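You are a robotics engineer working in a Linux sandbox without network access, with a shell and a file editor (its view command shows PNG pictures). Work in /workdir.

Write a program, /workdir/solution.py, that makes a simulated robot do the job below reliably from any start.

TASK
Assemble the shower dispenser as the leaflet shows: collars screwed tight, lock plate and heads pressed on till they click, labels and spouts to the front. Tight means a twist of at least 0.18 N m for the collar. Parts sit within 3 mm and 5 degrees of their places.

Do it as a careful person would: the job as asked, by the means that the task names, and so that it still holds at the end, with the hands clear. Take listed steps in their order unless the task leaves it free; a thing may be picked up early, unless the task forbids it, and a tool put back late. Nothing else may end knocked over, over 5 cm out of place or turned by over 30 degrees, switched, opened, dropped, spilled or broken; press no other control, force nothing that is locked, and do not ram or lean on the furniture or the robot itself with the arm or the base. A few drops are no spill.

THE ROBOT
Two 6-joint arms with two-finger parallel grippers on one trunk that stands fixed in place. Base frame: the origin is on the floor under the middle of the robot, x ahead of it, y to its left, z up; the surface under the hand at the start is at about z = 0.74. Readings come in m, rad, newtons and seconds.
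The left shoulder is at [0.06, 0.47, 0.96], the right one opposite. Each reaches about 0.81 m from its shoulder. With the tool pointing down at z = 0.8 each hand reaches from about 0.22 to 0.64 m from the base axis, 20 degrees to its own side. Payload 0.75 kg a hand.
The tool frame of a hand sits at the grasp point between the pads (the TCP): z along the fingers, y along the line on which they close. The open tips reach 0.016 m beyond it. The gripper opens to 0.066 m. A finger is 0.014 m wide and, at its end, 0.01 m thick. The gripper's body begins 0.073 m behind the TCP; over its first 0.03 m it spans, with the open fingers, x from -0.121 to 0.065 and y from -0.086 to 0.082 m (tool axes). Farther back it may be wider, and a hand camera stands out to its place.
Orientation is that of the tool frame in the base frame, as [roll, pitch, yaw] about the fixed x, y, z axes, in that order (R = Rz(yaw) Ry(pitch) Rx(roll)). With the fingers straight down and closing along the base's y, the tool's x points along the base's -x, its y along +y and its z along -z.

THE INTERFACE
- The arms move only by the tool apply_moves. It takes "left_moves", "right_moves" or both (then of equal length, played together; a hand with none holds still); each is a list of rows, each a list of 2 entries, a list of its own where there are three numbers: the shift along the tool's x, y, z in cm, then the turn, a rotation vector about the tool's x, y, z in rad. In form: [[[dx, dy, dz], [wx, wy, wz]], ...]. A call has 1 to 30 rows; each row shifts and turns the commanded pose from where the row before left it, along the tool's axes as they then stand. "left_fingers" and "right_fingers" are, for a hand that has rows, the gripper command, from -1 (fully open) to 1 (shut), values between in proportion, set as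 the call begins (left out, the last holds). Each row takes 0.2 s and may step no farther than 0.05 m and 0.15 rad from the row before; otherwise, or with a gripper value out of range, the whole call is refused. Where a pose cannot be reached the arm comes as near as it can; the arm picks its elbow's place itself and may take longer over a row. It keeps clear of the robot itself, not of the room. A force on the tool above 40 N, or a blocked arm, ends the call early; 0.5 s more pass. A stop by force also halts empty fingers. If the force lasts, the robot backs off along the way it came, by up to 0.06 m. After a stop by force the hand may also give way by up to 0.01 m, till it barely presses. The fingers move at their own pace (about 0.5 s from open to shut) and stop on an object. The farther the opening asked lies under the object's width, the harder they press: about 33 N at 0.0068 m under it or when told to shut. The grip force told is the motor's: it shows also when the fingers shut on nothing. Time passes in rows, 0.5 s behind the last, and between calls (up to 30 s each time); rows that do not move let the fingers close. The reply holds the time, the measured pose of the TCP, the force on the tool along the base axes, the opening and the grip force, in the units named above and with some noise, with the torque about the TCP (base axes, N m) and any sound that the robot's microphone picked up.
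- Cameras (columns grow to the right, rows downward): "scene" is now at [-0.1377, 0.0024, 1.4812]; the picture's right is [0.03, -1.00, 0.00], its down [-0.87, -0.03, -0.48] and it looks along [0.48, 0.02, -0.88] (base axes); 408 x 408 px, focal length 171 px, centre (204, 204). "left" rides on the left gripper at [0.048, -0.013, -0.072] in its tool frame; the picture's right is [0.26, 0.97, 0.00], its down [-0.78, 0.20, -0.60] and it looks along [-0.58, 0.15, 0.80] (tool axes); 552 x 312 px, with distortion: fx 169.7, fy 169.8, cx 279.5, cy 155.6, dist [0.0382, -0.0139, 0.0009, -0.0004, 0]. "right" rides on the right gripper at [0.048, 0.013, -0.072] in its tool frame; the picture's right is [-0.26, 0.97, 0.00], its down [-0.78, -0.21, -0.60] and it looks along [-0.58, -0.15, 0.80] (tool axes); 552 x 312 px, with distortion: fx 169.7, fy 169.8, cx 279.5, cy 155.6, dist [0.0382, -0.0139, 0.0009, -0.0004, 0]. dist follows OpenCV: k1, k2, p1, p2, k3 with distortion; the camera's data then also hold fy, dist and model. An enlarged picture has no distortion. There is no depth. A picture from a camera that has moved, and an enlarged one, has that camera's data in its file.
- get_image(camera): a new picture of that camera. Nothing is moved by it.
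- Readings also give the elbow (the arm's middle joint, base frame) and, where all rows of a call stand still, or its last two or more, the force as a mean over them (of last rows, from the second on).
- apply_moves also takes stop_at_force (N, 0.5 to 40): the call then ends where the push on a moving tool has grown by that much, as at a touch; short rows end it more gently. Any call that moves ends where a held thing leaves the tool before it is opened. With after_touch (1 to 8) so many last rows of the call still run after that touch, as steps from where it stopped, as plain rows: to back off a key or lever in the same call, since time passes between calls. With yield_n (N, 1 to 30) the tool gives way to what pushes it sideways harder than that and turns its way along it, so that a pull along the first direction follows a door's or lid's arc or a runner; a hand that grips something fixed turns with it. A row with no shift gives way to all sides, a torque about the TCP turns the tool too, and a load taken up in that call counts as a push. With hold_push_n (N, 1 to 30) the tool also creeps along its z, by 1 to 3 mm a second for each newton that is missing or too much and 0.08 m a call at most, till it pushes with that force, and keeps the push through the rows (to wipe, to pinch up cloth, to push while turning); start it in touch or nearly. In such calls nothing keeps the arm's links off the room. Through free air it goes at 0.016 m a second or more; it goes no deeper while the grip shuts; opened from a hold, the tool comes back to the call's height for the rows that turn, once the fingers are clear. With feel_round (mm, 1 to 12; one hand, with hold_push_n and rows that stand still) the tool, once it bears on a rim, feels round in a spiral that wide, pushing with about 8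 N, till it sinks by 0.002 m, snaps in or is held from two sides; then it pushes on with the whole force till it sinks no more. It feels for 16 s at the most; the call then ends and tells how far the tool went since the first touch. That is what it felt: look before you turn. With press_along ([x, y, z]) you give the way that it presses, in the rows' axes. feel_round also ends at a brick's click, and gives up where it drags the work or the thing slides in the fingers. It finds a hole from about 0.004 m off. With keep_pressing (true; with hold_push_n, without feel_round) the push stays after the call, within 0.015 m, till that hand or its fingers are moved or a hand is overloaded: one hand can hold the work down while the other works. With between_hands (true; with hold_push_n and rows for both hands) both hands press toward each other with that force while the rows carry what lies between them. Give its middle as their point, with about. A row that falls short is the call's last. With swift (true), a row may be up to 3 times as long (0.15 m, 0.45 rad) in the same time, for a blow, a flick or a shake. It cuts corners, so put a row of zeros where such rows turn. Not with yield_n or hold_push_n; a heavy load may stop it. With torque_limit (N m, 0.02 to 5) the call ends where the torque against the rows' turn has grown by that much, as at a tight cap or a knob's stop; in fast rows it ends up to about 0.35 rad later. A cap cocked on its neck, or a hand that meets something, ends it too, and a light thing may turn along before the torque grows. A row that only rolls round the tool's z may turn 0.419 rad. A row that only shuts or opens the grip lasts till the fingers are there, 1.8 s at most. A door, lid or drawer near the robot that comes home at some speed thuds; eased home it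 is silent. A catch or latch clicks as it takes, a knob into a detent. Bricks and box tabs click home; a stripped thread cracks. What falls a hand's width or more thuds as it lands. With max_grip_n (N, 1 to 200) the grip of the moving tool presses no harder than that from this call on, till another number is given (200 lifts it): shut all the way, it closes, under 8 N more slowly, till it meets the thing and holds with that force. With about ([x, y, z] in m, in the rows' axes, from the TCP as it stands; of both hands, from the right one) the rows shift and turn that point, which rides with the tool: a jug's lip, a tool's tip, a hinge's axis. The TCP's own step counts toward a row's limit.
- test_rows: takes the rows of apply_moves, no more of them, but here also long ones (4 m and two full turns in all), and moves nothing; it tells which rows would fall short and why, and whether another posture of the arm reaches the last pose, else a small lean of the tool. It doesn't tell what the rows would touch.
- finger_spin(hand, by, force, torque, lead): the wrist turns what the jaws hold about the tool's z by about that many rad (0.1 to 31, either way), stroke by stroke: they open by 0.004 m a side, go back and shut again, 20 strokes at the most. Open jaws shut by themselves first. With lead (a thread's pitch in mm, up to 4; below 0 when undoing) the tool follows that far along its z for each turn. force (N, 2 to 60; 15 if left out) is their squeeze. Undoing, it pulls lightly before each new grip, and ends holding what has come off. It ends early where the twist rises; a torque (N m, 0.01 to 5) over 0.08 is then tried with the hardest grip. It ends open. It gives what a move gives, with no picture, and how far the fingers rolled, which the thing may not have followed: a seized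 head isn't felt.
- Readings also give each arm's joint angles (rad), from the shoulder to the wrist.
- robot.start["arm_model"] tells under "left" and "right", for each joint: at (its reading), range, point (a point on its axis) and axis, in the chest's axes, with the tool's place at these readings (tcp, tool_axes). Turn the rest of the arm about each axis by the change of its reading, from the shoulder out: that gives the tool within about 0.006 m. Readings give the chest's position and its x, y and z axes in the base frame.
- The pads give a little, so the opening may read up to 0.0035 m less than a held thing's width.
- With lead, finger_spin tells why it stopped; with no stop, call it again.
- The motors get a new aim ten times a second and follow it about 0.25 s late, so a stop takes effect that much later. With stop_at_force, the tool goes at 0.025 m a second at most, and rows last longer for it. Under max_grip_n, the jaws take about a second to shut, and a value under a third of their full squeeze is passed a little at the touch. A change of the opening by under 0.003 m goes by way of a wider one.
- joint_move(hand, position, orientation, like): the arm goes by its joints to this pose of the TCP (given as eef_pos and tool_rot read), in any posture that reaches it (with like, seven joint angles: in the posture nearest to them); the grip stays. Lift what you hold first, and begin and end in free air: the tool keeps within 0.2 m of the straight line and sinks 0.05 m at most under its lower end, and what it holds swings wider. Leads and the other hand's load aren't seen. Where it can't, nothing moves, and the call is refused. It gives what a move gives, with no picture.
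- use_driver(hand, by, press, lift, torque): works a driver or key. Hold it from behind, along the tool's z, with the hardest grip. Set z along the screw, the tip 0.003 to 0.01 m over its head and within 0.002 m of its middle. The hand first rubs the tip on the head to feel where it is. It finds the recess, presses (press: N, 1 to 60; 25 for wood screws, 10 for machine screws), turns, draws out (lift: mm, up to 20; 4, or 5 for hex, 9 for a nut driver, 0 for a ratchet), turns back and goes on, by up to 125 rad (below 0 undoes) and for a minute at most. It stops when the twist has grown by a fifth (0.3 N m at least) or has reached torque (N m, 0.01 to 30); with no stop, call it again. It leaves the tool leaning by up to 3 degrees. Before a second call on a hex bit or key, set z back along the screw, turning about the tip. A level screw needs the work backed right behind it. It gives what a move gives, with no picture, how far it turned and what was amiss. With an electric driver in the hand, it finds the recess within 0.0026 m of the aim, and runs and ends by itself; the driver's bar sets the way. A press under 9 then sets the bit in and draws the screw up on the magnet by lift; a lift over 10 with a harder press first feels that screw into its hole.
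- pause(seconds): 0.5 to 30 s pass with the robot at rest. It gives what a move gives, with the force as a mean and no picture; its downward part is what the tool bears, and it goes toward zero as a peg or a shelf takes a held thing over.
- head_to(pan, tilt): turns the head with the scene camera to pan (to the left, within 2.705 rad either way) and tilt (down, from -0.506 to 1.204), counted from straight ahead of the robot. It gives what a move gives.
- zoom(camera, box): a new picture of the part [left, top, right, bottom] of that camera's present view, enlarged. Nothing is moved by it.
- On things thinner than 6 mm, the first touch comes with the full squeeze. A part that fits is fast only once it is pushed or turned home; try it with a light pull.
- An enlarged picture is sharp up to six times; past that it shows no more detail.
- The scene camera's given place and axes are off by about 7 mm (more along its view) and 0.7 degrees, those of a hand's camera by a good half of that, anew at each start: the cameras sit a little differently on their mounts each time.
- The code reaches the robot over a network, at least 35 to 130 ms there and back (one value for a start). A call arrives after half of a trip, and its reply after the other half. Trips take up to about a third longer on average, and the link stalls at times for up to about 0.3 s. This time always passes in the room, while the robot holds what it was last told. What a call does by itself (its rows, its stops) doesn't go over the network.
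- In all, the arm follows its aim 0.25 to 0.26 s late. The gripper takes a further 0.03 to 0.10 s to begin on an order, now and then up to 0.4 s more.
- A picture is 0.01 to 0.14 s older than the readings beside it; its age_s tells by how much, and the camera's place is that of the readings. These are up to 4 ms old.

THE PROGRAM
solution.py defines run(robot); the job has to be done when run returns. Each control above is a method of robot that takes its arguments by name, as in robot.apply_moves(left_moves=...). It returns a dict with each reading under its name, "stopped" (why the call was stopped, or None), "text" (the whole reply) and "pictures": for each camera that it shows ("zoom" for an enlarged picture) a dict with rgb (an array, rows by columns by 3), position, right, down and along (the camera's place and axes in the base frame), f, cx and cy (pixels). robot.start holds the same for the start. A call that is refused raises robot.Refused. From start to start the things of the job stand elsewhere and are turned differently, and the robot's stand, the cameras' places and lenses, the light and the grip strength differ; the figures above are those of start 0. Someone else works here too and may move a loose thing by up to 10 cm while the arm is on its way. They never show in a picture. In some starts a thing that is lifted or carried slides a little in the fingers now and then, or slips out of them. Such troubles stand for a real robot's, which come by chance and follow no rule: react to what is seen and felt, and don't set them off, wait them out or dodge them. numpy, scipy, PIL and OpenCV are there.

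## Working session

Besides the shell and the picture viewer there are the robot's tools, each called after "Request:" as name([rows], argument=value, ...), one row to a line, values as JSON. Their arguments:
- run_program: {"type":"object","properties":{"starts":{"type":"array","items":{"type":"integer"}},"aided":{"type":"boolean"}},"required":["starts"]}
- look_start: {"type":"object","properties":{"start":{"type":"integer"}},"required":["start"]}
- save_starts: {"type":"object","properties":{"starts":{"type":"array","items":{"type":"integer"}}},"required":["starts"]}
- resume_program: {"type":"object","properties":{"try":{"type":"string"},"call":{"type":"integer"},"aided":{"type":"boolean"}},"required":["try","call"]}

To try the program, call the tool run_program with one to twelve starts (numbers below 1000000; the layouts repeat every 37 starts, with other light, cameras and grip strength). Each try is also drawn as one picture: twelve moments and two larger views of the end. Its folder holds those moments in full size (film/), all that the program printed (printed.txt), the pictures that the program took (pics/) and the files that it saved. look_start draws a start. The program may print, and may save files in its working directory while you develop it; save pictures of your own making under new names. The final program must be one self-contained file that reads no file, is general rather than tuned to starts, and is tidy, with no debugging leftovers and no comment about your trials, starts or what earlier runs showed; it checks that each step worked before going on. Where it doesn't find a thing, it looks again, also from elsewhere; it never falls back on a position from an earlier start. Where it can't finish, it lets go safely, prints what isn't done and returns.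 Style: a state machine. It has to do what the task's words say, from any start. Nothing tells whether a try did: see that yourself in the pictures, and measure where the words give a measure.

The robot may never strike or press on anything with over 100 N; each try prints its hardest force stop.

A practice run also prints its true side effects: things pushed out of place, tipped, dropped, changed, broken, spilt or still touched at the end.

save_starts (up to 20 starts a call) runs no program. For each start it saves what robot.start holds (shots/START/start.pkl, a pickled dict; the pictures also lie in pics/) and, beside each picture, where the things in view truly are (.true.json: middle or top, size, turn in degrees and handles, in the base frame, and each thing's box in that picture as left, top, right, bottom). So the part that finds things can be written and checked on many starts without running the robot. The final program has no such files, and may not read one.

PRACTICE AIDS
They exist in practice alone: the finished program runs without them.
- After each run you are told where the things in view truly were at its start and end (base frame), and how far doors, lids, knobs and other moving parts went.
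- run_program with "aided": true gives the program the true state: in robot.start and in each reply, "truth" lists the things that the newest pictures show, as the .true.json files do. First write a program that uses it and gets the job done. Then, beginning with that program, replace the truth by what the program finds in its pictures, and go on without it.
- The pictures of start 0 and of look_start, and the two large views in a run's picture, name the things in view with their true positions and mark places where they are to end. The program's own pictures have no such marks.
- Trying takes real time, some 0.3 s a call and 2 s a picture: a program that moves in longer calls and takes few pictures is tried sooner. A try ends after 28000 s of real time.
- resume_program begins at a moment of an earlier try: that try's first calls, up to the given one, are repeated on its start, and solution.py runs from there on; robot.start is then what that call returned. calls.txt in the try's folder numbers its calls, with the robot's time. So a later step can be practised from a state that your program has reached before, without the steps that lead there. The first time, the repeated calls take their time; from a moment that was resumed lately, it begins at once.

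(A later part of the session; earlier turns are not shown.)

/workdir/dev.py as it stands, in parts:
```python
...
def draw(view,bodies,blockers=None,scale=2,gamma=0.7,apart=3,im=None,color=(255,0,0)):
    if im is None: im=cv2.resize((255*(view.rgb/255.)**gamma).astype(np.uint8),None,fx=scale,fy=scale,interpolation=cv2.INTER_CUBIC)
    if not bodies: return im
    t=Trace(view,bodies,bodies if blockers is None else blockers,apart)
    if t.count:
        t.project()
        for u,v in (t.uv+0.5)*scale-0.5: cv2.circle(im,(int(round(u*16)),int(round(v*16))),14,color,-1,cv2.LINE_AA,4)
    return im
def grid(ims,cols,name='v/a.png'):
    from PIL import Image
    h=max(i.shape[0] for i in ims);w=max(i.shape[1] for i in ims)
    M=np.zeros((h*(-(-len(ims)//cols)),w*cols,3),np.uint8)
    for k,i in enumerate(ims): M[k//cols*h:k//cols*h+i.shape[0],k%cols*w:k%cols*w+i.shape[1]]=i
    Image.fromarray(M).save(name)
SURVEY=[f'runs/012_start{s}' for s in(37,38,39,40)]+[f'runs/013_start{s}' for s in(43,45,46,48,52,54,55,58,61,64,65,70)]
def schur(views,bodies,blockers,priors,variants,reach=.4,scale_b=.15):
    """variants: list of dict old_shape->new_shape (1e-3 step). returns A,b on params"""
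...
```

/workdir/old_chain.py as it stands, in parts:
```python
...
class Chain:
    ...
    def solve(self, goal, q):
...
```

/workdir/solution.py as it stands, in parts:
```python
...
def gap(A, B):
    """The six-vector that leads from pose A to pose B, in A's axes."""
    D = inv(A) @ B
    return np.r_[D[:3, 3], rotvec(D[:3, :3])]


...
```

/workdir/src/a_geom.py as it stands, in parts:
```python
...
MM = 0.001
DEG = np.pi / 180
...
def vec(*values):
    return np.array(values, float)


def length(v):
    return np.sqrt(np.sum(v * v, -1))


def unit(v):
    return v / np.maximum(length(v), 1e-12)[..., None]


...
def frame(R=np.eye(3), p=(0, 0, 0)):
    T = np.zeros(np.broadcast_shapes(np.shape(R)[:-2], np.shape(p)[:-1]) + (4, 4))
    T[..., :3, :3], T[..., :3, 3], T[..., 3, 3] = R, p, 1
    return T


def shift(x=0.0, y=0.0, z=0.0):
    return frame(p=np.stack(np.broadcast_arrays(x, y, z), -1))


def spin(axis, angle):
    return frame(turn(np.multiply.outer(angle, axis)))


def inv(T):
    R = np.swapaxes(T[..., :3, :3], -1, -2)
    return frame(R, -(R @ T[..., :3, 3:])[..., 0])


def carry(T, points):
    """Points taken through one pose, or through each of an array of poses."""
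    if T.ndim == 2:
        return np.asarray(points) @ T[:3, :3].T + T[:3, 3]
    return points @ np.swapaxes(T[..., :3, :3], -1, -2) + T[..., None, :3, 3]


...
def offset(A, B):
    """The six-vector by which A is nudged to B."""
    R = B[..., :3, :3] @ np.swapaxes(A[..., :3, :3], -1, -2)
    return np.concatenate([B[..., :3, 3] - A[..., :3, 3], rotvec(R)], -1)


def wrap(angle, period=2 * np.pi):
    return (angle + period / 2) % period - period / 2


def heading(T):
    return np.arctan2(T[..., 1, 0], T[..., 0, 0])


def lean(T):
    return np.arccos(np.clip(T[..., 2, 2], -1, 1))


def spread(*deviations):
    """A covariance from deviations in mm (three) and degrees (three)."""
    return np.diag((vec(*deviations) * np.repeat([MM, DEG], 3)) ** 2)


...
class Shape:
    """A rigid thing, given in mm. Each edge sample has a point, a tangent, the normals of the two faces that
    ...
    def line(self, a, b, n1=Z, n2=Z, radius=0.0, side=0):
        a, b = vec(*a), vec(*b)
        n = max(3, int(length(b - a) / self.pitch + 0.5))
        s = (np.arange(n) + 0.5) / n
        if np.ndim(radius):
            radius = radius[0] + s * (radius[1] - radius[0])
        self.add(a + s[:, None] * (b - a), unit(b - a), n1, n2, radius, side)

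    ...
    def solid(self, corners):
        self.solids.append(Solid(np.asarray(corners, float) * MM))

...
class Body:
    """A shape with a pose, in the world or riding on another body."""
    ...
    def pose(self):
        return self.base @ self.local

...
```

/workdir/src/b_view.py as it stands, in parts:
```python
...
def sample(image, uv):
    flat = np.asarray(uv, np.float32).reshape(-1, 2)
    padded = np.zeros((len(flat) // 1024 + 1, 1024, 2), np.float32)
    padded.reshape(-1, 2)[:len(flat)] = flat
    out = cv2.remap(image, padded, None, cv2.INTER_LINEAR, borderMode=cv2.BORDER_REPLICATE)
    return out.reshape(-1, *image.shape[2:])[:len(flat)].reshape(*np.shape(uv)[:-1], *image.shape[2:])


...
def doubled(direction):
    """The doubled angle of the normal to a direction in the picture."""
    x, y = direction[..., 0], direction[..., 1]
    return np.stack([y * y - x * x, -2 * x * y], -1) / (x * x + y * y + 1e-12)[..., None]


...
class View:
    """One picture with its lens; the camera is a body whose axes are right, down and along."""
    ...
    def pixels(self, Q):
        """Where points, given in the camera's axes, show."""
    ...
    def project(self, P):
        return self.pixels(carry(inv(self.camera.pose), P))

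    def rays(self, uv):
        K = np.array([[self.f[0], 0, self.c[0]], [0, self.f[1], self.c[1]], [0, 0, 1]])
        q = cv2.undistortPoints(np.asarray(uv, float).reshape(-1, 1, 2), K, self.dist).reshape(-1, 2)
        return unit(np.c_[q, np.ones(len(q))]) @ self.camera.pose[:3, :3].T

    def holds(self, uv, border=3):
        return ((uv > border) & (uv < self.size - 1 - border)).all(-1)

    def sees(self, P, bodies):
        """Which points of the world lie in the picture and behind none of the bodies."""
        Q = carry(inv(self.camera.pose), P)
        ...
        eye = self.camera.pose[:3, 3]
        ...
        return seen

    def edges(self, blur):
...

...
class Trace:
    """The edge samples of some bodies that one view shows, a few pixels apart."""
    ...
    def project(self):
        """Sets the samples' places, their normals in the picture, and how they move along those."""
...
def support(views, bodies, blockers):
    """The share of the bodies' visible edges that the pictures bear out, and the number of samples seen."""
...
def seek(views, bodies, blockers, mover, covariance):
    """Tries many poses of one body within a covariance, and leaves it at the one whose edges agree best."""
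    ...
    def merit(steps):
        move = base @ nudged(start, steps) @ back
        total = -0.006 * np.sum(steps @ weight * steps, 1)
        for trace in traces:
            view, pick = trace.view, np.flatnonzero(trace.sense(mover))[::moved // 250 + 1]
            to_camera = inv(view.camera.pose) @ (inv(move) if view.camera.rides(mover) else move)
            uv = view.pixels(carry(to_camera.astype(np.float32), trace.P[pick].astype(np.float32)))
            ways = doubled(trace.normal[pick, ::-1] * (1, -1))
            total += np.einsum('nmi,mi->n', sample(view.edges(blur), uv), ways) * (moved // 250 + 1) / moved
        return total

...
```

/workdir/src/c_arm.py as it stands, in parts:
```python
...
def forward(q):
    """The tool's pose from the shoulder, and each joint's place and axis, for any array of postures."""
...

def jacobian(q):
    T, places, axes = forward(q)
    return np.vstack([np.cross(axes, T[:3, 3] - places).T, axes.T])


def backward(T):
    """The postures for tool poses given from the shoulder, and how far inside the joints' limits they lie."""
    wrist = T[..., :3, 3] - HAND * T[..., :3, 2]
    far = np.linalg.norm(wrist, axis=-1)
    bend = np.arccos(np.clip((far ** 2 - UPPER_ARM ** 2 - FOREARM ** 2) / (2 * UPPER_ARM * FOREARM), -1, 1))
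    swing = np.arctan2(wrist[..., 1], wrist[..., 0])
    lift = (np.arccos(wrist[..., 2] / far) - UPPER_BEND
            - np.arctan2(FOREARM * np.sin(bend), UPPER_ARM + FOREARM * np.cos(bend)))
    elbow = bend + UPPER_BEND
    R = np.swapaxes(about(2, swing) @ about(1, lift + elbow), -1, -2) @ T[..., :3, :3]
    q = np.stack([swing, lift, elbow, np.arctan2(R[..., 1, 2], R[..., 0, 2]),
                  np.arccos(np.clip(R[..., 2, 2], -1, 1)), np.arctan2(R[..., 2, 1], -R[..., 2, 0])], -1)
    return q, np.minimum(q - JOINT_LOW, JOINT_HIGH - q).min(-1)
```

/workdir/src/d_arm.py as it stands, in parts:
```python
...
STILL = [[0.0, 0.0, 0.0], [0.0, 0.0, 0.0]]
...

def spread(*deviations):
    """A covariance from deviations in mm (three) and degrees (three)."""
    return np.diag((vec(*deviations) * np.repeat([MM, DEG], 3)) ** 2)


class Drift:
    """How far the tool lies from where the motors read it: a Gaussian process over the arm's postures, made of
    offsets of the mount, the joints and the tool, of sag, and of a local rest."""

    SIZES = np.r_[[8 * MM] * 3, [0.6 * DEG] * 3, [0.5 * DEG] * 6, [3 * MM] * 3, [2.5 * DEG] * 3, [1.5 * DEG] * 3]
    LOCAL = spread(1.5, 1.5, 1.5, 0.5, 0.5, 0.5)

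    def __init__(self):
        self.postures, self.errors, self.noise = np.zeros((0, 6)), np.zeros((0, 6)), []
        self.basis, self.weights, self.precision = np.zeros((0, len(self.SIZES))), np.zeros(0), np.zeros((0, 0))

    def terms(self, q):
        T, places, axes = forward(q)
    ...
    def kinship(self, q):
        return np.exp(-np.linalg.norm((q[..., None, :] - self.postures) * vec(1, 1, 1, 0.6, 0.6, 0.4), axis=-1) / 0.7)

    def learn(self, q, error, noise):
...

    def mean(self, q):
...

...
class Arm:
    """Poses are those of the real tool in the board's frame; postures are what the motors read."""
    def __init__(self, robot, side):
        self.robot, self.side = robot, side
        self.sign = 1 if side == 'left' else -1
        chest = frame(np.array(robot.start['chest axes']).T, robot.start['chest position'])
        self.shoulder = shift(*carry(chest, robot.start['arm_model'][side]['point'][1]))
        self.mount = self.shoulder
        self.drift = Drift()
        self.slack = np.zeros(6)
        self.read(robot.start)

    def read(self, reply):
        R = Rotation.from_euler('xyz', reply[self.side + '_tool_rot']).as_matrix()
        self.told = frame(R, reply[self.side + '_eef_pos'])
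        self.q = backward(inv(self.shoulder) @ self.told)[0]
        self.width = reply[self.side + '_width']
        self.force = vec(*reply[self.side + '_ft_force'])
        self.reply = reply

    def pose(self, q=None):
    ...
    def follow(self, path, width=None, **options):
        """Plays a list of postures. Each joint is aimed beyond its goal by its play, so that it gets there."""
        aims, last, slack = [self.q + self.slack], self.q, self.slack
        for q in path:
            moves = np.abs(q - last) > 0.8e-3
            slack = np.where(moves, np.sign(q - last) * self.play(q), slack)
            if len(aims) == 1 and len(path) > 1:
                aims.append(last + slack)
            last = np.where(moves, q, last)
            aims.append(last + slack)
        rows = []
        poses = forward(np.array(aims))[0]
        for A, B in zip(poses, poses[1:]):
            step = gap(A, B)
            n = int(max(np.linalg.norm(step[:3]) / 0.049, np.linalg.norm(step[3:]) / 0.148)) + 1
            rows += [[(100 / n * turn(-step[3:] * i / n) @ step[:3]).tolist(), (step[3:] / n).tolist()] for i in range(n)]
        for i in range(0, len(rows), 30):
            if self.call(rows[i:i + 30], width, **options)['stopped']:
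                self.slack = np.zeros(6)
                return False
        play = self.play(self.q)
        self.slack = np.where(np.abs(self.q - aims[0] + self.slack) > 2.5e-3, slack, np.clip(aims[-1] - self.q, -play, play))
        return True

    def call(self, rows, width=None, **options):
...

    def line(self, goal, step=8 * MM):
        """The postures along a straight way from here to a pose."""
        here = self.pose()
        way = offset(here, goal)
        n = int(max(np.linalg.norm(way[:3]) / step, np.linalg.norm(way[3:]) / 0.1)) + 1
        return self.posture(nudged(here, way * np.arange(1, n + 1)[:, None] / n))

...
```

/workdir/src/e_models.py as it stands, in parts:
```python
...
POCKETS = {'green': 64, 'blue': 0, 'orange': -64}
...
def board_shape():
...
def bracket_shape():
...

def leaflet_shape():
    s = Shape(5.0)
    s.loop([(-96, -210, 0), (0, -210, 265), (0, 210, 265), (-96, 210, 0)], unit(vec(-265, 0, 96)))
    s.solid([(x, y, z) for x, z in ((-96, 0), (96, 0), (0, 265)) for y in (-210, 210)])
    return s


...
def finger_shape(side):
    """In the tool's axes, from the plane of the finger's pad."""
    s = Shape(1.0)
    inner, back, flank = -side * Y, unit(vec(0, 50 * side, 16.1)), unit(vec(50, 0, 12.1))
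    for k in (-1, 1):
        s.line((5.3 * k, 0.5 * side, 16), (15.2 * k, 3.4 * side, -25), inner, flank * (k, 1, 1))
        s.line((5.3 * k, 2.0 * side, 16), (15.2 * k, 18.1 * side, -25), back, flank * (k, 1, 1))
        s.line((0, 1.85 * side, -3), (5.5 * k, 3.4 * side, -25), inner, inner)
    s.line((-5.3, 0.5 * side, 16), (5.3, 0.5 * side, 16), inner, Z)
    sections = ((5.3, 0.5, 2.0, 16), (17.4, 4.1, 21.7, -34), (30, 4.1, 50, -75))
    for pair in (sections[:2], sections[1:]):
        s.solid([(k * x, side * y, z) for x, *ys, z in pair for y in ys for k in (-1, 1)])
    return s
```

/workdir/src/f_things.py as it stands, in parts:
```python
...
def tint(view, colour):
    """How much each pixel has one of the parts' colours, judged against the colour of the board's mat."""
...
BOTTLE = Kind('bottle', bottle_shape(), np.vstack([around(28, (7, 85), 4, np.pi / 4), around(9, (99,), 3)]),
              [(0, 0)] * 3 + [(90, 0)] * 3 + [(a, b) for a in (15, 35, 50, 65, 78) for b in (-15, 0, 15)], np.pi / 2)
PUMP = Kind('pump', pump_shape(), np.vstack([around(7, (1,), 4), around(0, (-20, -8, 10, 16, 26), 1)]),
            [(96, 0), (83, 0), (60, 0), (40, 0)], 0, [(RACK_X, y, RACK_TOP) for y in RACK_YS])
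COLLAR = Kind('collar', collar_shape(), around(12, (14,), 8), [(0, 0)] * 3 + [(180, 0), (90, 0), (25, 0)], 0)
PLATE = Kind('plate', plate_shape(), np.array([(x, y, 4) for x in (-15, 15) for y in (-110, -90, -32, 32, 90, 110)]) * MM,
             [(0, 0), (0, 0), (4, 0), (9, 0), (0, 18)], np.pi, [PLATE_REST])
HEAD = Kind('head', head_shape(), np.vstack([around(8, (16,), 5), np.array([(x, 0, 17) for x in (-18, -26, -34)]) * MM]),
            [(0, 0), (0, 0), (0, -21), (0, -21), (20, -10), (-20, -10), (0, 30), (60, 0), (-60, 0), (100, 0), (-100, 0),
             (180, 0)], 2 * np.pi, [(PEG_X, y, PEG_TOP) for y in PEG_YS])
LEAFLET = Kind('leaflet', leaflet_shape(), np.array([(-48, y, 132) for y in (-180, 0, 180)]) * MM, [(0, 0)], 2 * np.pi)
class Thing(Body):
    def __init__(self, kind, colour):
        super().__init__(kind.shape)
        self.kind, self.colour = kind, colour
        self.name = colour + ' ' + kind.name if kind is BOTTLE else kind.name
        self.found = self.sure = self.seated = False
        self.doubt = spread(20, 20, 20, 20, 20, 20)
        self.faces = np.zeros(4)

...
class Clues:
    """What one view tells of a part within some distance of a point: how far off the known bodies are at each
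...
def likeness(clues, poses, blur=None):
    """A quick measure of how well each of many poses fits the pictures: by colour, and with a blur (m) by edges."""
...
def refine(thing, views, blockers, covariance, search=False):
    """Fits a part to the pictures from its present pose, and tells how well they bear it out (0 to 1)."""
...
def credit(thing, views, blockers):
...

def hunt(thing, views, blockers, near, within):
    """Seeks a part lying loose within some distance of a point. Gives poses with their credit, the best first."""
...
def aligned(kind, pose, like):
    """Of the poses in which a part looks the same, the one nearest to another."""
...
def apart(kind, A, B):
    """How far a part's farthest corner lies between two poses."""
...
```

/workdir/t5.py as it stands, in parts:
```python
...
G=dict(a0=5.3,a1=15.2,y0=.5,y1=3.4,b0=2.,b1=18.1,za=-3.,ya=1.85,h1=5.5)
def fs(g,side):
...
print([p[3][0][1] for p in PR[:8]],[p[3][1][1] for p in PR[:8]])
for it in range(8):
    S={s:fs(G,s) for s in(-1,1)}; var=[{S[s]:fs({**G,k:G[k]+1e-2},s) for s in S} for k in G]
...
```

```bash
cd /workdir && python3 - <<'E'
s=open('t5.py').read()
a=s.index('for it in range(8)')
s=s[:a]+'''G.update({'a0': 5.57, 'a1': 14.78, 'y0': 0.52, 'y1': 2.96, 'b0': 1.9, 'b1': 18.05, 'za': -3.03, 'h1': 5.39}); G['dw']=0.; G['dz']=0.; G['dx']=0.
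def fs2(g,s,narrow):
    sh=fs(g,s)
    if narrow: sh.table[:,:3]+=vec(g['dx'],s*g['dw'],g['dz'])*MM
    return sh
import sys
for it in range(10):
    S={(s,n):fs2(G,s,n) for s in(-1,1) for n in(0,1)}; var=[{S[s]:fs2({**G,k:G[k]+1e-2},*s) for s in S} for k in G]
    A=np.eye(len(G))*1.;b=np.zeros(len(G)); E=[]
    for h,cam,C0,VW in PR:
        prior=(C0,spread(3,3,3,.25,.25,.25)); F=[];V=[]
        # narrow picture is moved far away so that both can be fitted at once
        far=Body(local=shift(z=-5)); 
        (v0,w0),(v1,w1)=VW
        F=[Body(S[s,0],shift(y=s*w0/2)) for s in(-1,1)]; F1=[Body(S[s,1],shift(y=s*w1/2)) for s in(-1,1)]
        real=trace_all
        def trace_all(views,bodies,blockers,apart=4): return [Trace(v0,F,F),Trace(v1,F1,F1)]
        import dev; dev.trace_all=trace_all
        fit([v0,v1],F+F1,F,{cam:prior},(.7,.5,.4)); a,c=schur([v0,v1],F+F1,F,{cam:prior},var); A+=a;b+=c; E.append(offset(C0,cam.local)*U)
    for k,x in zip(G,np.linalg.solve(A,b)): G[k]+=1.5*x
    E=np.array(E).reshape(-1,2,6)
    print({k:round(float(v),2) for k,v in G.items()})
print(E.mean(0),E.std(0))
'''
open('t5b.py','w').write(s)
E
python3 t5b.py | tail -8
```

```text
{'a0': 5.56, 'a1': 14.73, 'y0': 0.42, 'y1': 2.97, 'b0': 1.79, 'b1': 18.07, 'za': -2.77, 'h1': 5.35, 'dw': -0.09, 'dz': 0.15, 'dx': 0.05}
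{'a0': 5.56, 'a1': 14.73, 'y0': 0.42, 'y1': 2.98, 'b0': 1.81, 'b1': 18.1, 'za': -2.76, 'h1': 5.36, 'dw': -0.11, 'dz': 0.07, 'dx': 0.09}
{'a0': 5.56, 'a1': 14.73, 'y0': 0.42, 'y1': 2.99, 'b0': 1.83, 'b1': 18.12, 'za': -2.76, 'h1': 5.36, 'dw': -0.13, 'dz': -0.01, 'dx': 0.13}
{'a0': 5.56, 'a1': 14.73, 'y0': 0.42, 'y1': 2.99, 'b0': 1.84, 'b1': 18.13, 'za': -2.76, 'h1': 5.36, 'dw': -0.14, 'dz': -0.05, 'dx': 0.15}
{'a0': 5.55, 'a1': 14.73, 'y0': 0.42, 'y1': 3.0, 'b0': 1.85, 'b1': 18.14, 'za': -2.75, 'h1': 5.36, 'dw': -0.15, 'dz': -0.08, 'dx': 0.16}
[[-1.41  0.2  -0.79  0.2  -0.11 -0.2 ]
 [-1.93  0.18 -0.53 -0.16 -0.16  0.12]] [[1.37 2.   3.67 0.14 0.11 0.22]
 [3.19 1.49 4.05 0.18 0.12 0.18]]
```

```bash
cd /workdir && python3 - <<'E'
s=open('src/e_models.py').read()
a=s.index('    for k in (-1, 1):\n        s.line((5.3')
s=s[:a]+'''    for k in (-1, 1):
        s.line((5.55 * k, 0.42 * side, 16), (14.73 * k, 3.0 * side, -25), inner, flank * (k, 1, 1))
        s.line((5.55 * k, 1.85 * side, 16), (14.73 * k, 18.1 * side, -25), back, flank * (k, 1, 1))
        s.line((0, 1.6 * side, -2.75), (5.36 * k, 3.0 * side, -25), inner, inner)
    s.line((-5.55, 0.42 * side, 16), (5.55, 0.42 * side, 16), inner, Z)
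    sections = ((5.55, 0.42, 1.85, 16), (16.7, 3.6, 21.7, -34), (30, 3.6, 50, -75))
    for pair in (sections[:2], sections[1:]):
        s.solid([(k * x, side * y, z) for x, *ys, z in pair for y in ys for k in (-1, 1)])
    return s
'''
open('src/e_models.py','w').write(s)
E
cat > t6.py <<'E'
from dev import *
SC=pickle.load(open('SC.pkl','rb')); HL=pickle.load(open('HL.pkl','rb'))
board=Body(board_shape()); bracket=Body(bracket_shape()); fixed=[board,bracket]
d=pickle.load(open('runs/013_start65/log.pkl','rb')); p=d['log'][8]['pic']; print({k:v for k,v in p.items() if k!='rgb'})
ims=[]
for run,c in(('runs/013_start70','green'),('runs/013_start45','orange'),('runs/013_start64','blue')):
    d=pickle.load(open(run+'/log.pkl','rb'))
    cam=Body(local=SC[run]); V=[View(l['pic'],cam) for l in d['log'][:8]]
    P=np.array([[x,y,0] for x in np.arange(-70,210,15) for y in np.arange(-370,380,15)])*MM
    mat=np.median(sample(V[0].smooth,V[0].project(P)),0)
    for v in V: v.mat=mat
    th=Thing(BOTTLE,c); th.local=hunt(th,V[2:],fixed,vec(.1,0,0),.55)[0][1]
    v=min(V[2:],key=lambda v:length(v.project(th.centre)-204))
    z,y=np.mgrid[110:-10:-.25,-30:30:.25]
    for k in range(4):
        T=th.pose@spin(Z,k*np.pi/2)
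        if carry(inv(T),cam.pose[:3,3])[0]<-.15:
            im=sample(v.rgb,v.project(carry(T,np.dstack([0*y-25,-y,z])*MM))).copy(); im[::40]//=2; im[:,::40]//=2; ims.append(im)
grid(ims,6)
# robot base plate: edge in scene picture and in hand pictures
for run in SURVEY[:6]:
    d=pickle.load(open(run+'/log.pkl','rb')); v=View(d['log'][1]['pic'],Body(local=shift(*d['B'])@SC[run]))
    col=v.smooth[:,200].sum(1); r=np.abs(np.diff(col)); k=np.flatnonzero(r>6)[-1]; ray=v.rays([[200,k]])[0]; e=v.camera.pose[:3,3]
    print([ (e+ray*(z-e[2])/ray[2])[0].round(3) for z in(.75,.8,.85,.9)])
E
python3 t6.py
```

```text
{'position': array([0.41, 0.32, 1.06]), 'right': array([ 0.09,  1.  , -0.  ]), 'down': array([ 0.8 , -0.07,  0.6 ]), 'along': array([ 0.59, -0.06, -0.8 ]), 'f': 169.7, 'cx': 279.5, 'cy': 155.6, 'fy': 169.8, 'dist': array([ 0.04, -0.01,  0.  , -0.  ,  0.  ]), 'model': 'radial', 'age_s': 0.042}
[np.float64(0.216), np.float64(0.193), np.float64(0.17), np.float64(0.147)]
[np.float64(0.216), np.float64(0.193), np.float64(0.171), np.float64(0.148)]
[np.float64(0.216), np.float64(0.193), np.float64(0.171), np.float64(0.148)]
[np.float64(0.215), np.float64(0.192), np.float64(0.169), np.float64(0.146)]
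[np.float64(0.217), np.float64(0.194), np.float64(0.17), np.float64(0.147)]
[np.float64(0.213), np.float64(0.19), np.float64(0.168), np.float64(0.146)]
```

View /workdir/v/a.png

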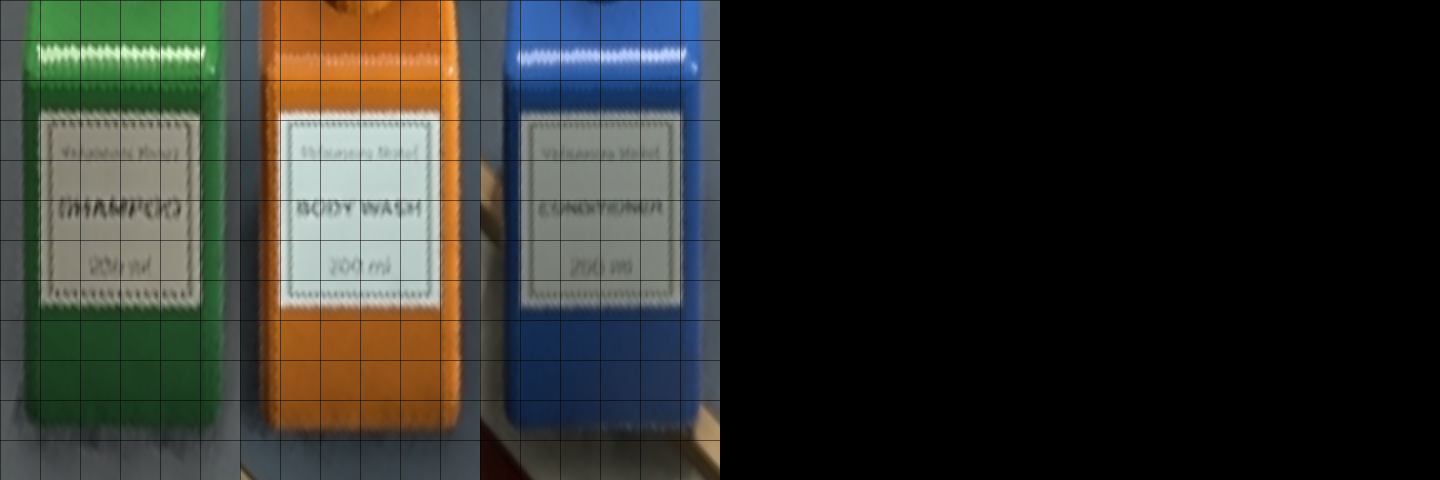

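```bash
cd /workdir && cat > t7.py <<'E'
from dev import *
HL=pickle.load(open('HL.pkl','rb')); ims=[]
for run in ('runs/013_start55','runs/013_start70','runs/012_start37'):
    d=pickle.load(open(run+'/log.pkl','rb'))
    for i in(11,16):
        l=d['log'][i]; T,C=HL[run,l['cam'],l['read']['time']][:2]
        v=View(l['pic'],Body(local=shift(*d['B'])@T@C)); im=draw(v,[],scale=1.5,gamma=.45)
        for z,c in((.75,(255,0,0)),(.8,(0,255,0)),(.85,(0,0,255)),(.9,(255,255,0))):
            P=np.array([[.216-(z-.75)*.46,y,z] for y in np.arange(-.6,.6,.01)]); P=P[v.sees(P,[])]
            for u,w in v.project(P)*1.5: cv2.circle(im,(int(u),int(w)),1,c,-1)
        ims.append(im)
grid(ims,2)
E
python3 t7.py
```

```text
(no output)
```

View /workdir/v/a.png

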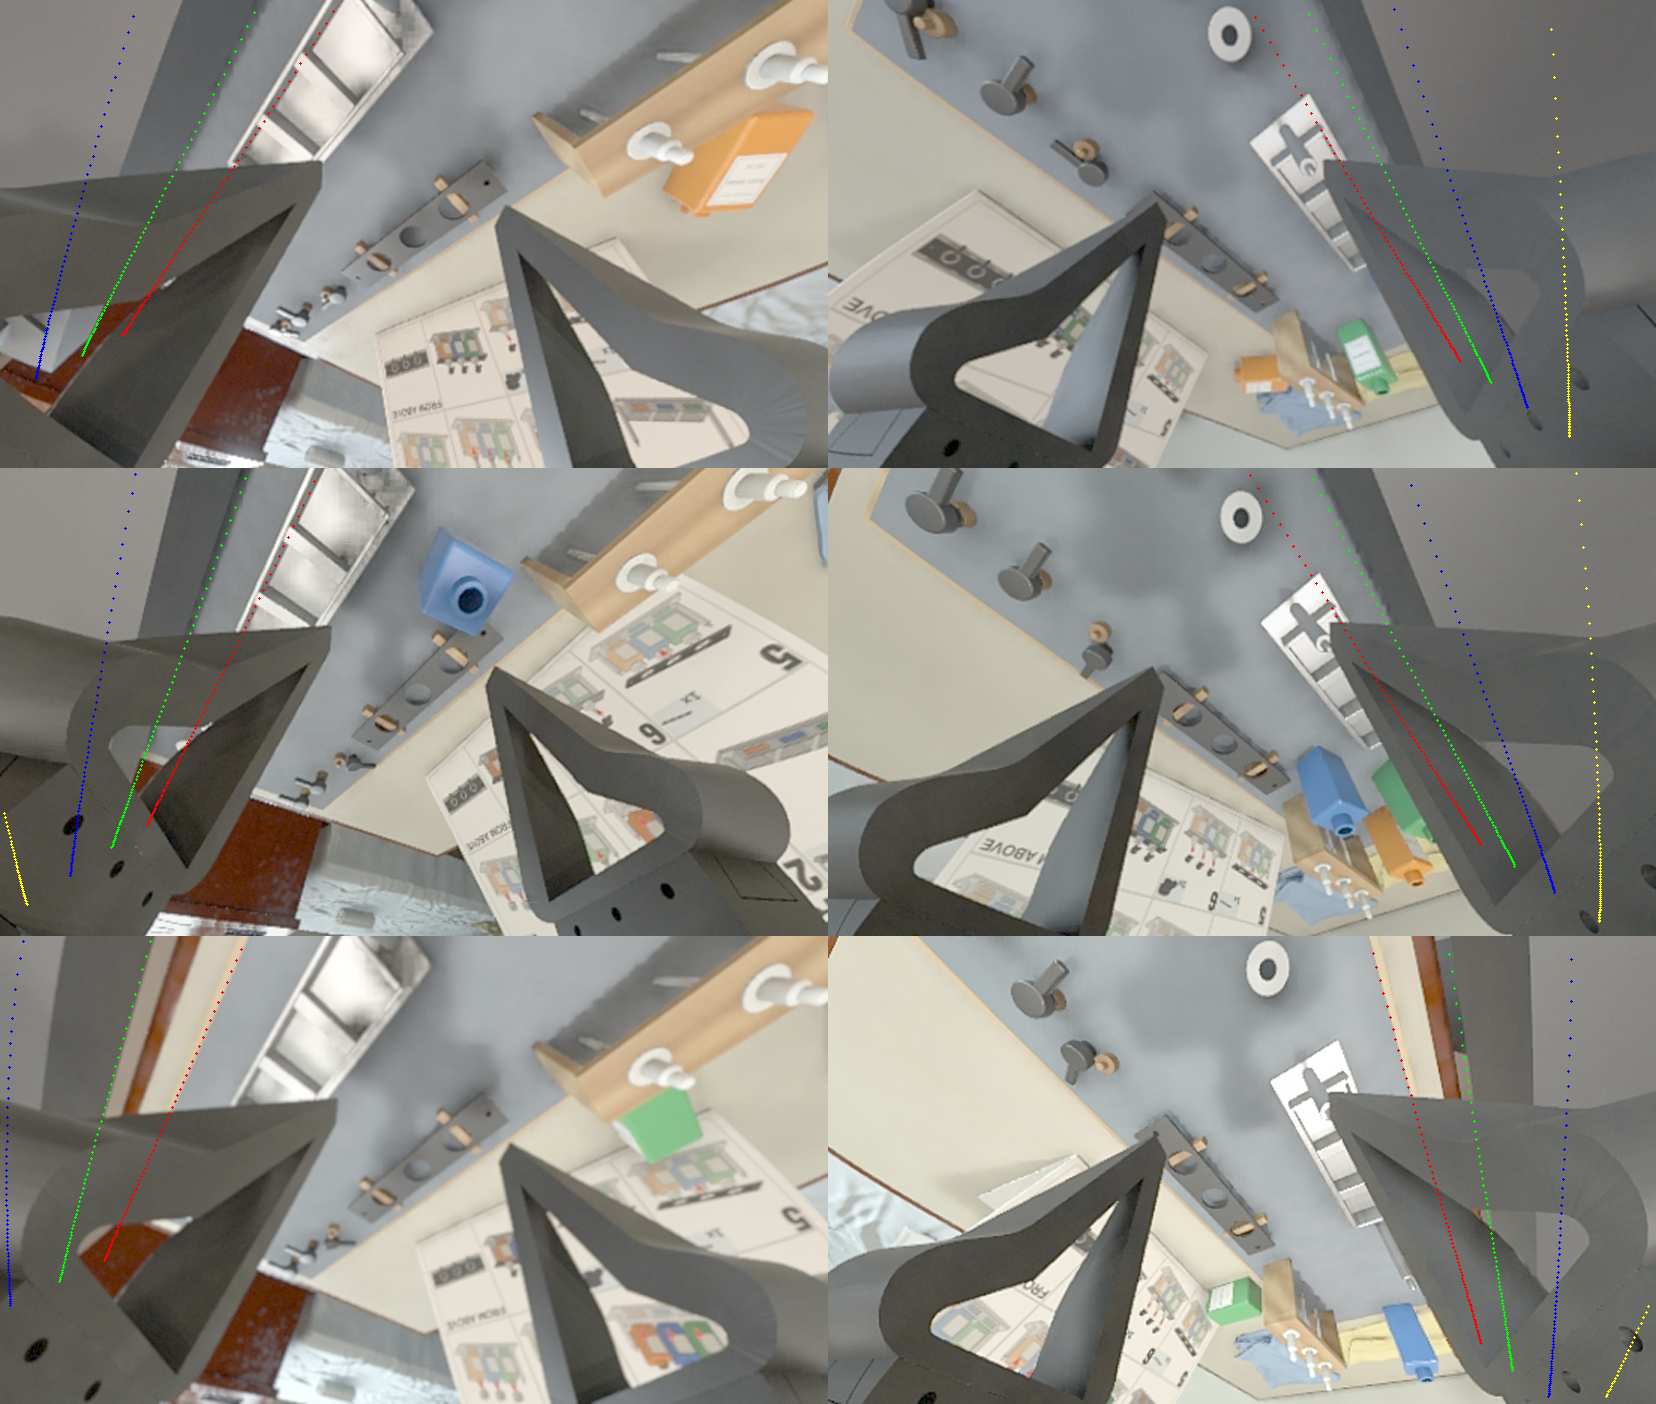

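```bash
cd /workdir && git init -q . 2>/dev/null; python3 - <<'E'
s=open('src/d_arm.py').read()
a=s.index('def spread'); b=s.index('class Drift')
s=s[:a]+s[b:]
s=s.replace('''[[8 * MM] * 3, [0.6 * DEG] * 3''','''[[9 * MM] * 3, [0.7 * DEG] * 3''')
s=s.replace('''        self.slack = np.zeros(6)
        self.read(robot.start)
''','''        self.slack = np.zeros(6)
        self.tool = Body()
        self.camera = Body(parent=self.tool)
        self.fingers = [Body(finger_shape(k), parent=self.tool, blur=2 * MM) for k in (-1, 1)]
        self.calibrated = False
        self.read(robot.start)
        self.camera.local = self.nominal = inv(self.told) @ View(robot.start['pictures'][side], None).told
''')
s=s.replace('''        self.told = frame(R, reply[self.side + '_eef_pos'])
        self.q = backward(inv(self.shoulder) @ self.told)[0]
        self.width = reply[self.side + '_width']
        self.force = vec(*reply[self.side + '_ft_force'])
        self.reply = reply
''','''        self.locate(frame(R, reply[self.side + '_eef_pos']))
        self.width = reply[self.side + '_width']
        for finger, k in zip(self.fingers, (-1, 1)):
            finger.local = shift(y=k * self.width / 2)
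        self.reply = reply

    def locate(self, told):
        self.told = told
        self.q = backward(inv(self.shoulder) @ told)[0]
        self.tool.local = self.pose()
''')
s=s.replace('''            step = gap(A, B)
            n = int(max(np.linalg.norm(step[:3]) / 0.049, np.linalg.norm(step[3:]) / 0.148)) + 1
''','''            step = offset(np.eye(4), inv(A) @ B)
            n = int(max(length(step[:3]) / 0.049, length(step[3:]) / 0.148)) + 1
''').replace('np.linalg.norm','length').replace('length((q[..., None, :] - self.postures) * vec(1, 1, 1, 0.6, 0.6, 0.4), axis=-1)','length((q[..., None, :] - self.postures) * vec(1, 1, 1, 0.6, 0.6, 0.4))')
s=s.replace('''    def line(self, goal''','''    def grip(self, width):
        self.call([STILL] * 2, width)

    def line(self, goal''')
open('src/d_arm.py','w').write(s)
s=open('src/c_arm.py').read()
s=s.replace('np.linalg.norm(wrist, axis=-1)','length(wrist)')
a=s.index('def jacobian'); b=s.index('def backward'); s=s[:a]+s[b:]
open('src/c_arm.py','w').write(s)
s=open('src/e_models.py').read()
s=s.replace('''def leaflet_shape''','''def shelf_shape():
    """The robot's own base plate, in the base frame."""
    s = Shape(6.0)
    s.line((177, -450, 835), (177, 450, 835))
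    s.box((-100, -750, 790), (177, 750, 835), edges='')
    return s


def leaflet_shape''')
open('src/e_models.py','w').write(s)
E
cat > src/g_world.py <<'E'
# ---------------------------------------------------------------- what is known of the table, kept up by looking

GOOD, FAIR = 0.55, 0.42
MAT_POINTS = np.array([(x, y, 0) for x in range(-70, 211, 14) for y in range(-370, 371, 14)]) * MM
LABEL_POINTS = np.array([(-25, y, z) for y in (-12, -4, 4, 12) for z in (42, 51, 64, 73)]) * MM


class Trouble(Exception):
    """A step did not work out."""


class World:
    def __init__(self, robot):
        self.robot = robot
        self.arms = [Arm(robot, 'left'), Arm(robot, 'right')]
        self.scene_camera = Body()
        self.board, self.bracket, self.shelf = Body(board_shape()), Body(bracket_shape()), Body(shelf_shape())
        self.things = ([Thing(BOTTLE, colour) for colour in POCKETS] + [Thing(LEAFLET, 'white'), Thing(PLATE, 'black')]
                       + [Thing(kind, colour) for kind, colour in ((PUMP, 'white'), (COLLAR, 'white'), (HEAD, 'black'))
                          for _ in POCKETS])
        self.mats = {}

    def bodies(self, but=None):
        return [self.board, self.bracket, self.shelf] + [t for t in self.things if t.found and t is not but]

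    def picture(self, name, camera, whole=None, points=None):
        """A camera's whole picture, or the part of it around some points, enlarged."""
        if whole is None:
            return View(self.robot.get_image(camera=name)['pictures'][name], camera)
        uv = np.clip(whole.project(points), 0, whole.size)
        size = whole.size * np.clip(((uv.max(0) - uv.min(0)) / whole.size).max(), 1 / 6, 0.6)
        corner = np.clip((uv.max(0) + uv.min(0) - size) / 2, 0, whole.size - size)
        box = [int(v) for v in np.round(np.r_[corner, corner + size])]
        return View(self.robot.zoom(camera=name, box=box)['pictures']['zoom'], camera)

    def weigh_light(self, name, views, blockers):
        points = MAT_POINTS[views[0].sees(MAT_POINTS, blockers)]
        if len(points) > 25:
            self.mats[name] = np.median(sample(views[0].smooth, views[0].project(points)), 0)
        for view in views:
            view.mat = self.mats.get(name, self.mats['scene'])

    # ------------------------------------------------------------ through the scene camera

    def find_board(self):
        """Sets the board's frame: where the scene camera and the arms stand in it."""
        fixed, camera = [self.board, self.bracket], self.scene_camera
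        whole = self.picture('scene', camera)
        camera.local = whole.told
        view = self.picture('scene', camera, whole, np.array([(0.15, -0.5, 0.75), (0.15, 0.55, 0.75), (0.8, 0, 0.75)]))
        camera.local = shift(-0.35, 0, -0.75) @ whole.told
        trace = Trace(view, fixed, fixed, 6)
        x, y = np.mgrid[0.15:0.6:0.006, -0.25:0.3:0.006].reshape(2, -1)
        best, camera.local = -1, whole.told
        for yaw in np.array([0, -4, 4, -8, 8]) * DEG:
            poses = shift(x, y, 0.75) @ spin(Z, yaw)
            P, T = trace.points()[:2]
            uv = view.project(carry(poses, P))
            ways = doubled(view.project(carry(poses[len(x) // 2], P + MM * T)) - uv[len(x) // 2])
            merit = np.einsum('nmi,mi->n', sample(view.edges(2.0), uv), ways)
            if merit.max() > best:
                best, board = merit.max(), poses[merit.argmax()]
        camera.local = inv(board) @ whole.told
        seek([view], fixed, fixed, camera, spread(8, 8, 8, 0.7, 0.7, 1.2))
        fit([view], fixed, fixed, {camera: (camera.local, spread(10, 10, 10, 1, 1, 1))})
        base = frame(p=camera.local[:3, 3]) @ spin(Z, heading(camera.local @ inv(whole.told))) @ frame(p=-whole.told[:3, 3])
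        self.shelf.local = base
        for arm in self.arms:
            arm.mount = base @ arm.shoulder
            arm.locate(arm.told)
        return support([view], fixed, self.bodies())[0] > 0.5

    def scene_views(self, patches):
        """The whole picture and an enlarged one for each patch (x0, y0, x1, y1, height in mm)."""
        camera = self.scene_camera
        whole = self.picture('scene', camera)
        views = [self.picture('scene', camera, whole, MM * np.array([(x, y, z) for x in (x0, x1) for y in (y0, y1) for z in (0, top)]))
                 for x0, y0, x1, y1, top in patches]
        fit(views, [self.board, self.bracket], self.bodies(), {camera: (camera.local, spread(3, 3, 3, 0.3, 0.3, 0.3))})
        self.weigh_light('scene', [whole] + views, self.bodies())
        return views

    def survey(self):
        """Finds everything that is not yet in its place."""
        views = self.scene_views([(x0, y0, x0 + 240, y0 + 290, 70) for x0 in (-110, 120) for y0 in (-420, -140, 140)]
                                 + [(230, -350, 520, 350, 280)])
        leaflet = next(t for t in self.things if t.kind is LEAFLET)
        if not leaflet.found:
            fit(views, [self.shelf], [self.shelf], {self.shelf: (self.shelf.local, spread(8, 1, 1, 0.1, 0.1, 0.7))}, (6, 4, 2, 1))
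        loose = [t for t in self.things if not t.seated and t.parent is None]
        for thing in loose:
            if thing.found and credit(thing, views, self.bodies()) < 0.7 * min(thing.credit, GOOD):
                thing.found = thing.sure = False
        for thing in loose:
            if not thing.found:
                self.find(thing, views[6:] if thing is leaflet else views[:6], vec(0.15, 0, 0), 0.65)
                thing.sure = thing.credit > 0.7 and lean(thing.pose) < 3 * DEG
        self.read_labels(views[:6])

    # ------------------------------------------------------------ through either camera

    def find(self, thing, views, near, within, rival=None):
        """Seeks a part afresh, on its holders and lying loose. A rival pose has to be beaten."""
        blockers = self.bodies(but=thing) + [f for arm in self.arms if views[0].camera is arm.camera for f in arm.fingers]
        results = [rival] if rival else []
        for home in thing.kind.homes:
            if length(home[:3, 3] - near) < within + 0.1 and not any(
                    t.kind is thing.kind and length(t.pose[:3, 3] - home[:3, 3]) < 10 * MM for t in blockers[3:] if t in self.things):
                merit, pose = on_holder(thing, views, blockers, home)
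                results.append((merit + 0.05 * (merit > FAIR), pose))
        if not results or max(merit for merit, _ in results) < 0.7 or rival:
            results += hunt(thing, views, blockers, near, within)
        thing.credit, pose = max(results, key=lambda result: result[0], default=(0, thing.local))
        pose = aligned(thing.kind, pose, thing.local)
        if apart(thing.kind, pose, thing.local) > 8 * MM:
            thing.faces[:] = 0
        thing.found, thing.local = thing.credit > 0.25, pose
        thing.doubt = spread(2, 2, 2, 2, 2, 2)

    def read_labels(self, views, more=()):
        """Counts for each side of each bottle what speaks for the label being on it."""
        for bottle in self.things:
            for k in range(4 * (bottle.kind is BOTTLE and bottle.found and bottle.sure)):
                face = bottle.pose @ spin(Z, k * np.pi / 2)
                points = carry(face, LABEL_POINTS)
                for view in views:
                    facing = unit(view.camera.pose[:3, 3] - points.mean(0)) @ -face[:3, 0]
                    seen = view.sees(points, self.bodies() + list(more))
                    if facing > 0.25 and seen.sum() >= 5 and facing * view.f[0] / length(view.camera.pose[:3, 3] - points[0]) > 250:
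                        colour = np.median(sample(tint(view, bottle.colour), view.project(points[seen])))
                        bottle.faces[k] += 1 if colour < 0.05 else -1 if colour > 0.6 else 0

    # ------------------------------------------------------------ through a hand's camera

    def calibrate(self, arm):
        """Finds how the camera sits on the hand, from where it sees the open fingers."""
        whole = self.picture(arm.side, arm.camera)
        points = carry(arm.tool.pose, np.array([(0, -48, 5), (0, 48, 5)]) * MM)
        views = [whole, self.picture(arm.side, arm.camera, whole, points)]
        fingers = [Body(finger.shape, finger.local, arm.tool) for finger in arm.fingers]
        covariance = spread(4, 4, 4, 0.25, 0.25, 0.25)
        seek(views[:1], fingers, fingers, arm.camera, covariance)
        seek(views[1:], fingers, fingers, arm.camera, covariance / 25)
        fit(views, fingers, fingers, {arm.camera: (arm.nominal, covariance)})
        arm.calibrated = support(views[1:], fingers, fingers)[0] > 0.7
        return arm.calibrated

    def look(self, arm, focus=(), points=None):
        """Takes a whole and an enlarged picture, and fits the tool's pose and the parts in focus to them.
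        Gives the views, or None where the picture does not fit the board."""
        whole = self.picture(arm.side, arm.camera)
        arm.locate(whole.told @ inv(arm.nominal))
        tool, blockers = arm.tool, self.bodies() + arm.fingers
        expected, doubt = tool.local, arm.drift.doubt(arm.q) + spread(0.7, 0.7, 0.7, 0.3, 0.3, 0.3)
        marks = [self.board, self.bracket] + [t for t in self.things if t.found and t.sure and t.parent is None
                                              and t.kind is not LEAFLET]
        for wider in (1, 6):
            tool.local = expected
            seek([whole], marks, blockers, tool, wider * doubt)
            share, count = support([whole], [self.board, self.bracket], blockers)
            if share > 0.4:
                break
        if points is None and focus:
            points = carry(focus[0].pose, focus[0].kind.hull)
        views = [whole]
        if points is not None:
            views.append(self.picture(arm.side, arm.camera, whole, np.vstack([points + 9 * MM * way for way in np.vstack([np.eye(3), -np.eye(3)])])))
        self.weigh_light(arm.side, views, blockers)
        priors = {t: (t.local, t.doubt + spread(0.3, 0.3, 0.3, 0.3, 0.3, 0.3)) for t in marks[2:]}
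        for thing in focus:
            priors[thing] = thing.local, spread(1, 1, 1, 1, 1, 1) if thing.seated else spread(2.5, 2.5, 2.5, 3, 3, 3)
            seek(views[-1:], [thing], blockers, thing, priors[thing][1])
        priors[tool] = expected, 4 * doubt
        bodies = marks + [t for t in focus if t not in marks]
        doubts = fit(views, bodies, blockers, priors)
        share, count = support([whole], [self.board, self.bracket], blockers)
        if share < 0.4 and count > 40:
            for body, (pose, _) in priors.items():
                body.local = pose
            return None
        for thing in priors:
            if thing is not tool:
                thing.doubt = doubts[thing]
        for thing in focus:
            thing.credit = credit(thing, views[-1:], blockers)
        seen = tool.local
        arm.drift.learn(arm.q, offset(forward(arm.q)[0], inv(arm.mount) @ seen), doubts[tool])
        arm.locate(arm.told)
        self.read_labels(views[-1:], arm.fingers)
        return views
E
cat >> src/f_things.py <<'E'


def on_holder(thing, views, blockers, home):
    """The credit and the pose of a part if it is in a holder, turned as fits best."""
    before, poses = (thing.local, thing.doubt), home[None]
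    if thing.kind is HEAD:
        poses = home @ spin(Z, np.arange(0, 360, 5) * DEG)
    clues = [Clues(view, thing, blockers, home[:3, 3], 0.1) for view in views if view.sees(home[None, :3, 3], [])[0]]
    thing.local = poses[likeness(clues, poses, 1.2 * MM).argmax()]
    result = refine(thing, views, blockers, spread(1, 1, 0.5, 1, 1, 3), search=True), thing.local
    thing.local, thing.doubt = before
    return result
E
sed -i 's/        self.faces = np.zeros(4)/        self.credit = 0.0\n        self.faces = np.zeros(4)/' src/f_things.py
cat >> dev.py <<'E'
class Replay:
    """serves saved pictures; zooms are cut from the best saved picture"""
    def __init__(self,start,pics): self.start=start; self.pics=pics
    def get_image(self,camera): return {'pictures':{camera:self.pics[0]}}
    def zoom(self,camera,box):
        w=View(self.pics[0],Body()); W,H=w.size.astype(int); k=W/(box[2]-box[0])
        p=dict(self.pics[0]); p.pop('dist',None); p.pop('fy',None); p['f']=w.f[0]*k; p['cx']=(p['cx']-box[0])*k; p['cy']=(p['cy']-box[1])*k
        z=View(p,Body()); v,u=np.mgrid[:H,:W]; rays=z.rays(np.c_[u.ravel(),v.ravel()]); out=np.zeros((H*W,3),np.uint8)
        for q in sorted(self.pics,key=lambda q:q['f']):
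            s=View(q,Body()); uv=s.pixels(rays); ok=s.holds(uv,0); out[ok]=sample(s.rgb,uv)[ok]
        p['rgb']=out.reshape(H,W,3); return {'pictures':{'zoom':p}}
NAME={'green':'shampoo bottle','blue':'conditioner bottle','orange':'body wash bottle'}
TRUE={'pump':'pump','collar':'collar','head':'pump head','plate':'lock plate','leaflet':'leaflet'}
def against(th,truth,B):
    c=[t for t in truth if t['name']==(NAME[th.colour] if th.kind is BOTTLE else TRUE[th.kind.name])]
    if not c: return None
    tr=min(c,key=lambda t:length(th.centre+B-t['centre']))
    return (th.centre+B-tr['centre'])*1e3,round(lean(th.pose)/DEG),tr['tilt'],round(wrap(heading(th.pose)-(tr['yaw']+90)*DEG,th.kind.period or 1e-3)/DEG),tr
E
cat > t8.py <<'E'
from dev import *
ims=[]; WS={}
for run in SURVEY:
    d=pickle.load(open(run+'/log.pkl','rb')); t0=time.time()
    st=dict(d['start'],pictures={h:[l['pic'] for l in d['log'] if l['cam']==h][0] for h in('left','right')})
    w=World(Replay(st,[l['pic'] for l in d['log'][:8]]))
    ok=w.find_board(); t1=time.time(); w.survey()
    print(run[-2:],ok,offset(shift(*-d['B']),w.shelf.local)*U,round(t1-t0,1),round(time.time()-t1,1))
    for th in w.things:
        r=against(th,d['truth'],d['B']) if th.found else None
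        lab=''
        if th.kind is BOTTLE and r and not r[2]:
            k=round(wrap((r[4]['yaw']+90)*DEG-heading(th.pose))/np.pi*2)%4; lab=(th.faces,k)
            if th.faces[k]<0 or (np.delete(th.faces,k)>0).any(): print('LABEL',lab)
        if not r or length(r[0])>3 or th.credit<.55 or abs(r[1]-r[2])>4 or abs(r[3])>4: print('   ',th.name,round(th.credit,2),r and r[:4],lab)
    WS[run]=[(t.found,t.sure,t.local,t.credit,t.faces) for t in w.things],w.shelf.local,w.scene_camera.local
    ims.append(draw(View(d['log'][1]['pic'],w.scene_camera),w.bodies()[2:],w.bodies(),scale=1))
grid(ims,4); pickle.dump(WS,open('WS.pkl','wb'))
E
python3 t8.py
```

```text
Still running in the background as job /tmp/bash_jobs.1000/f2bc64786717 (pid 2991).
```

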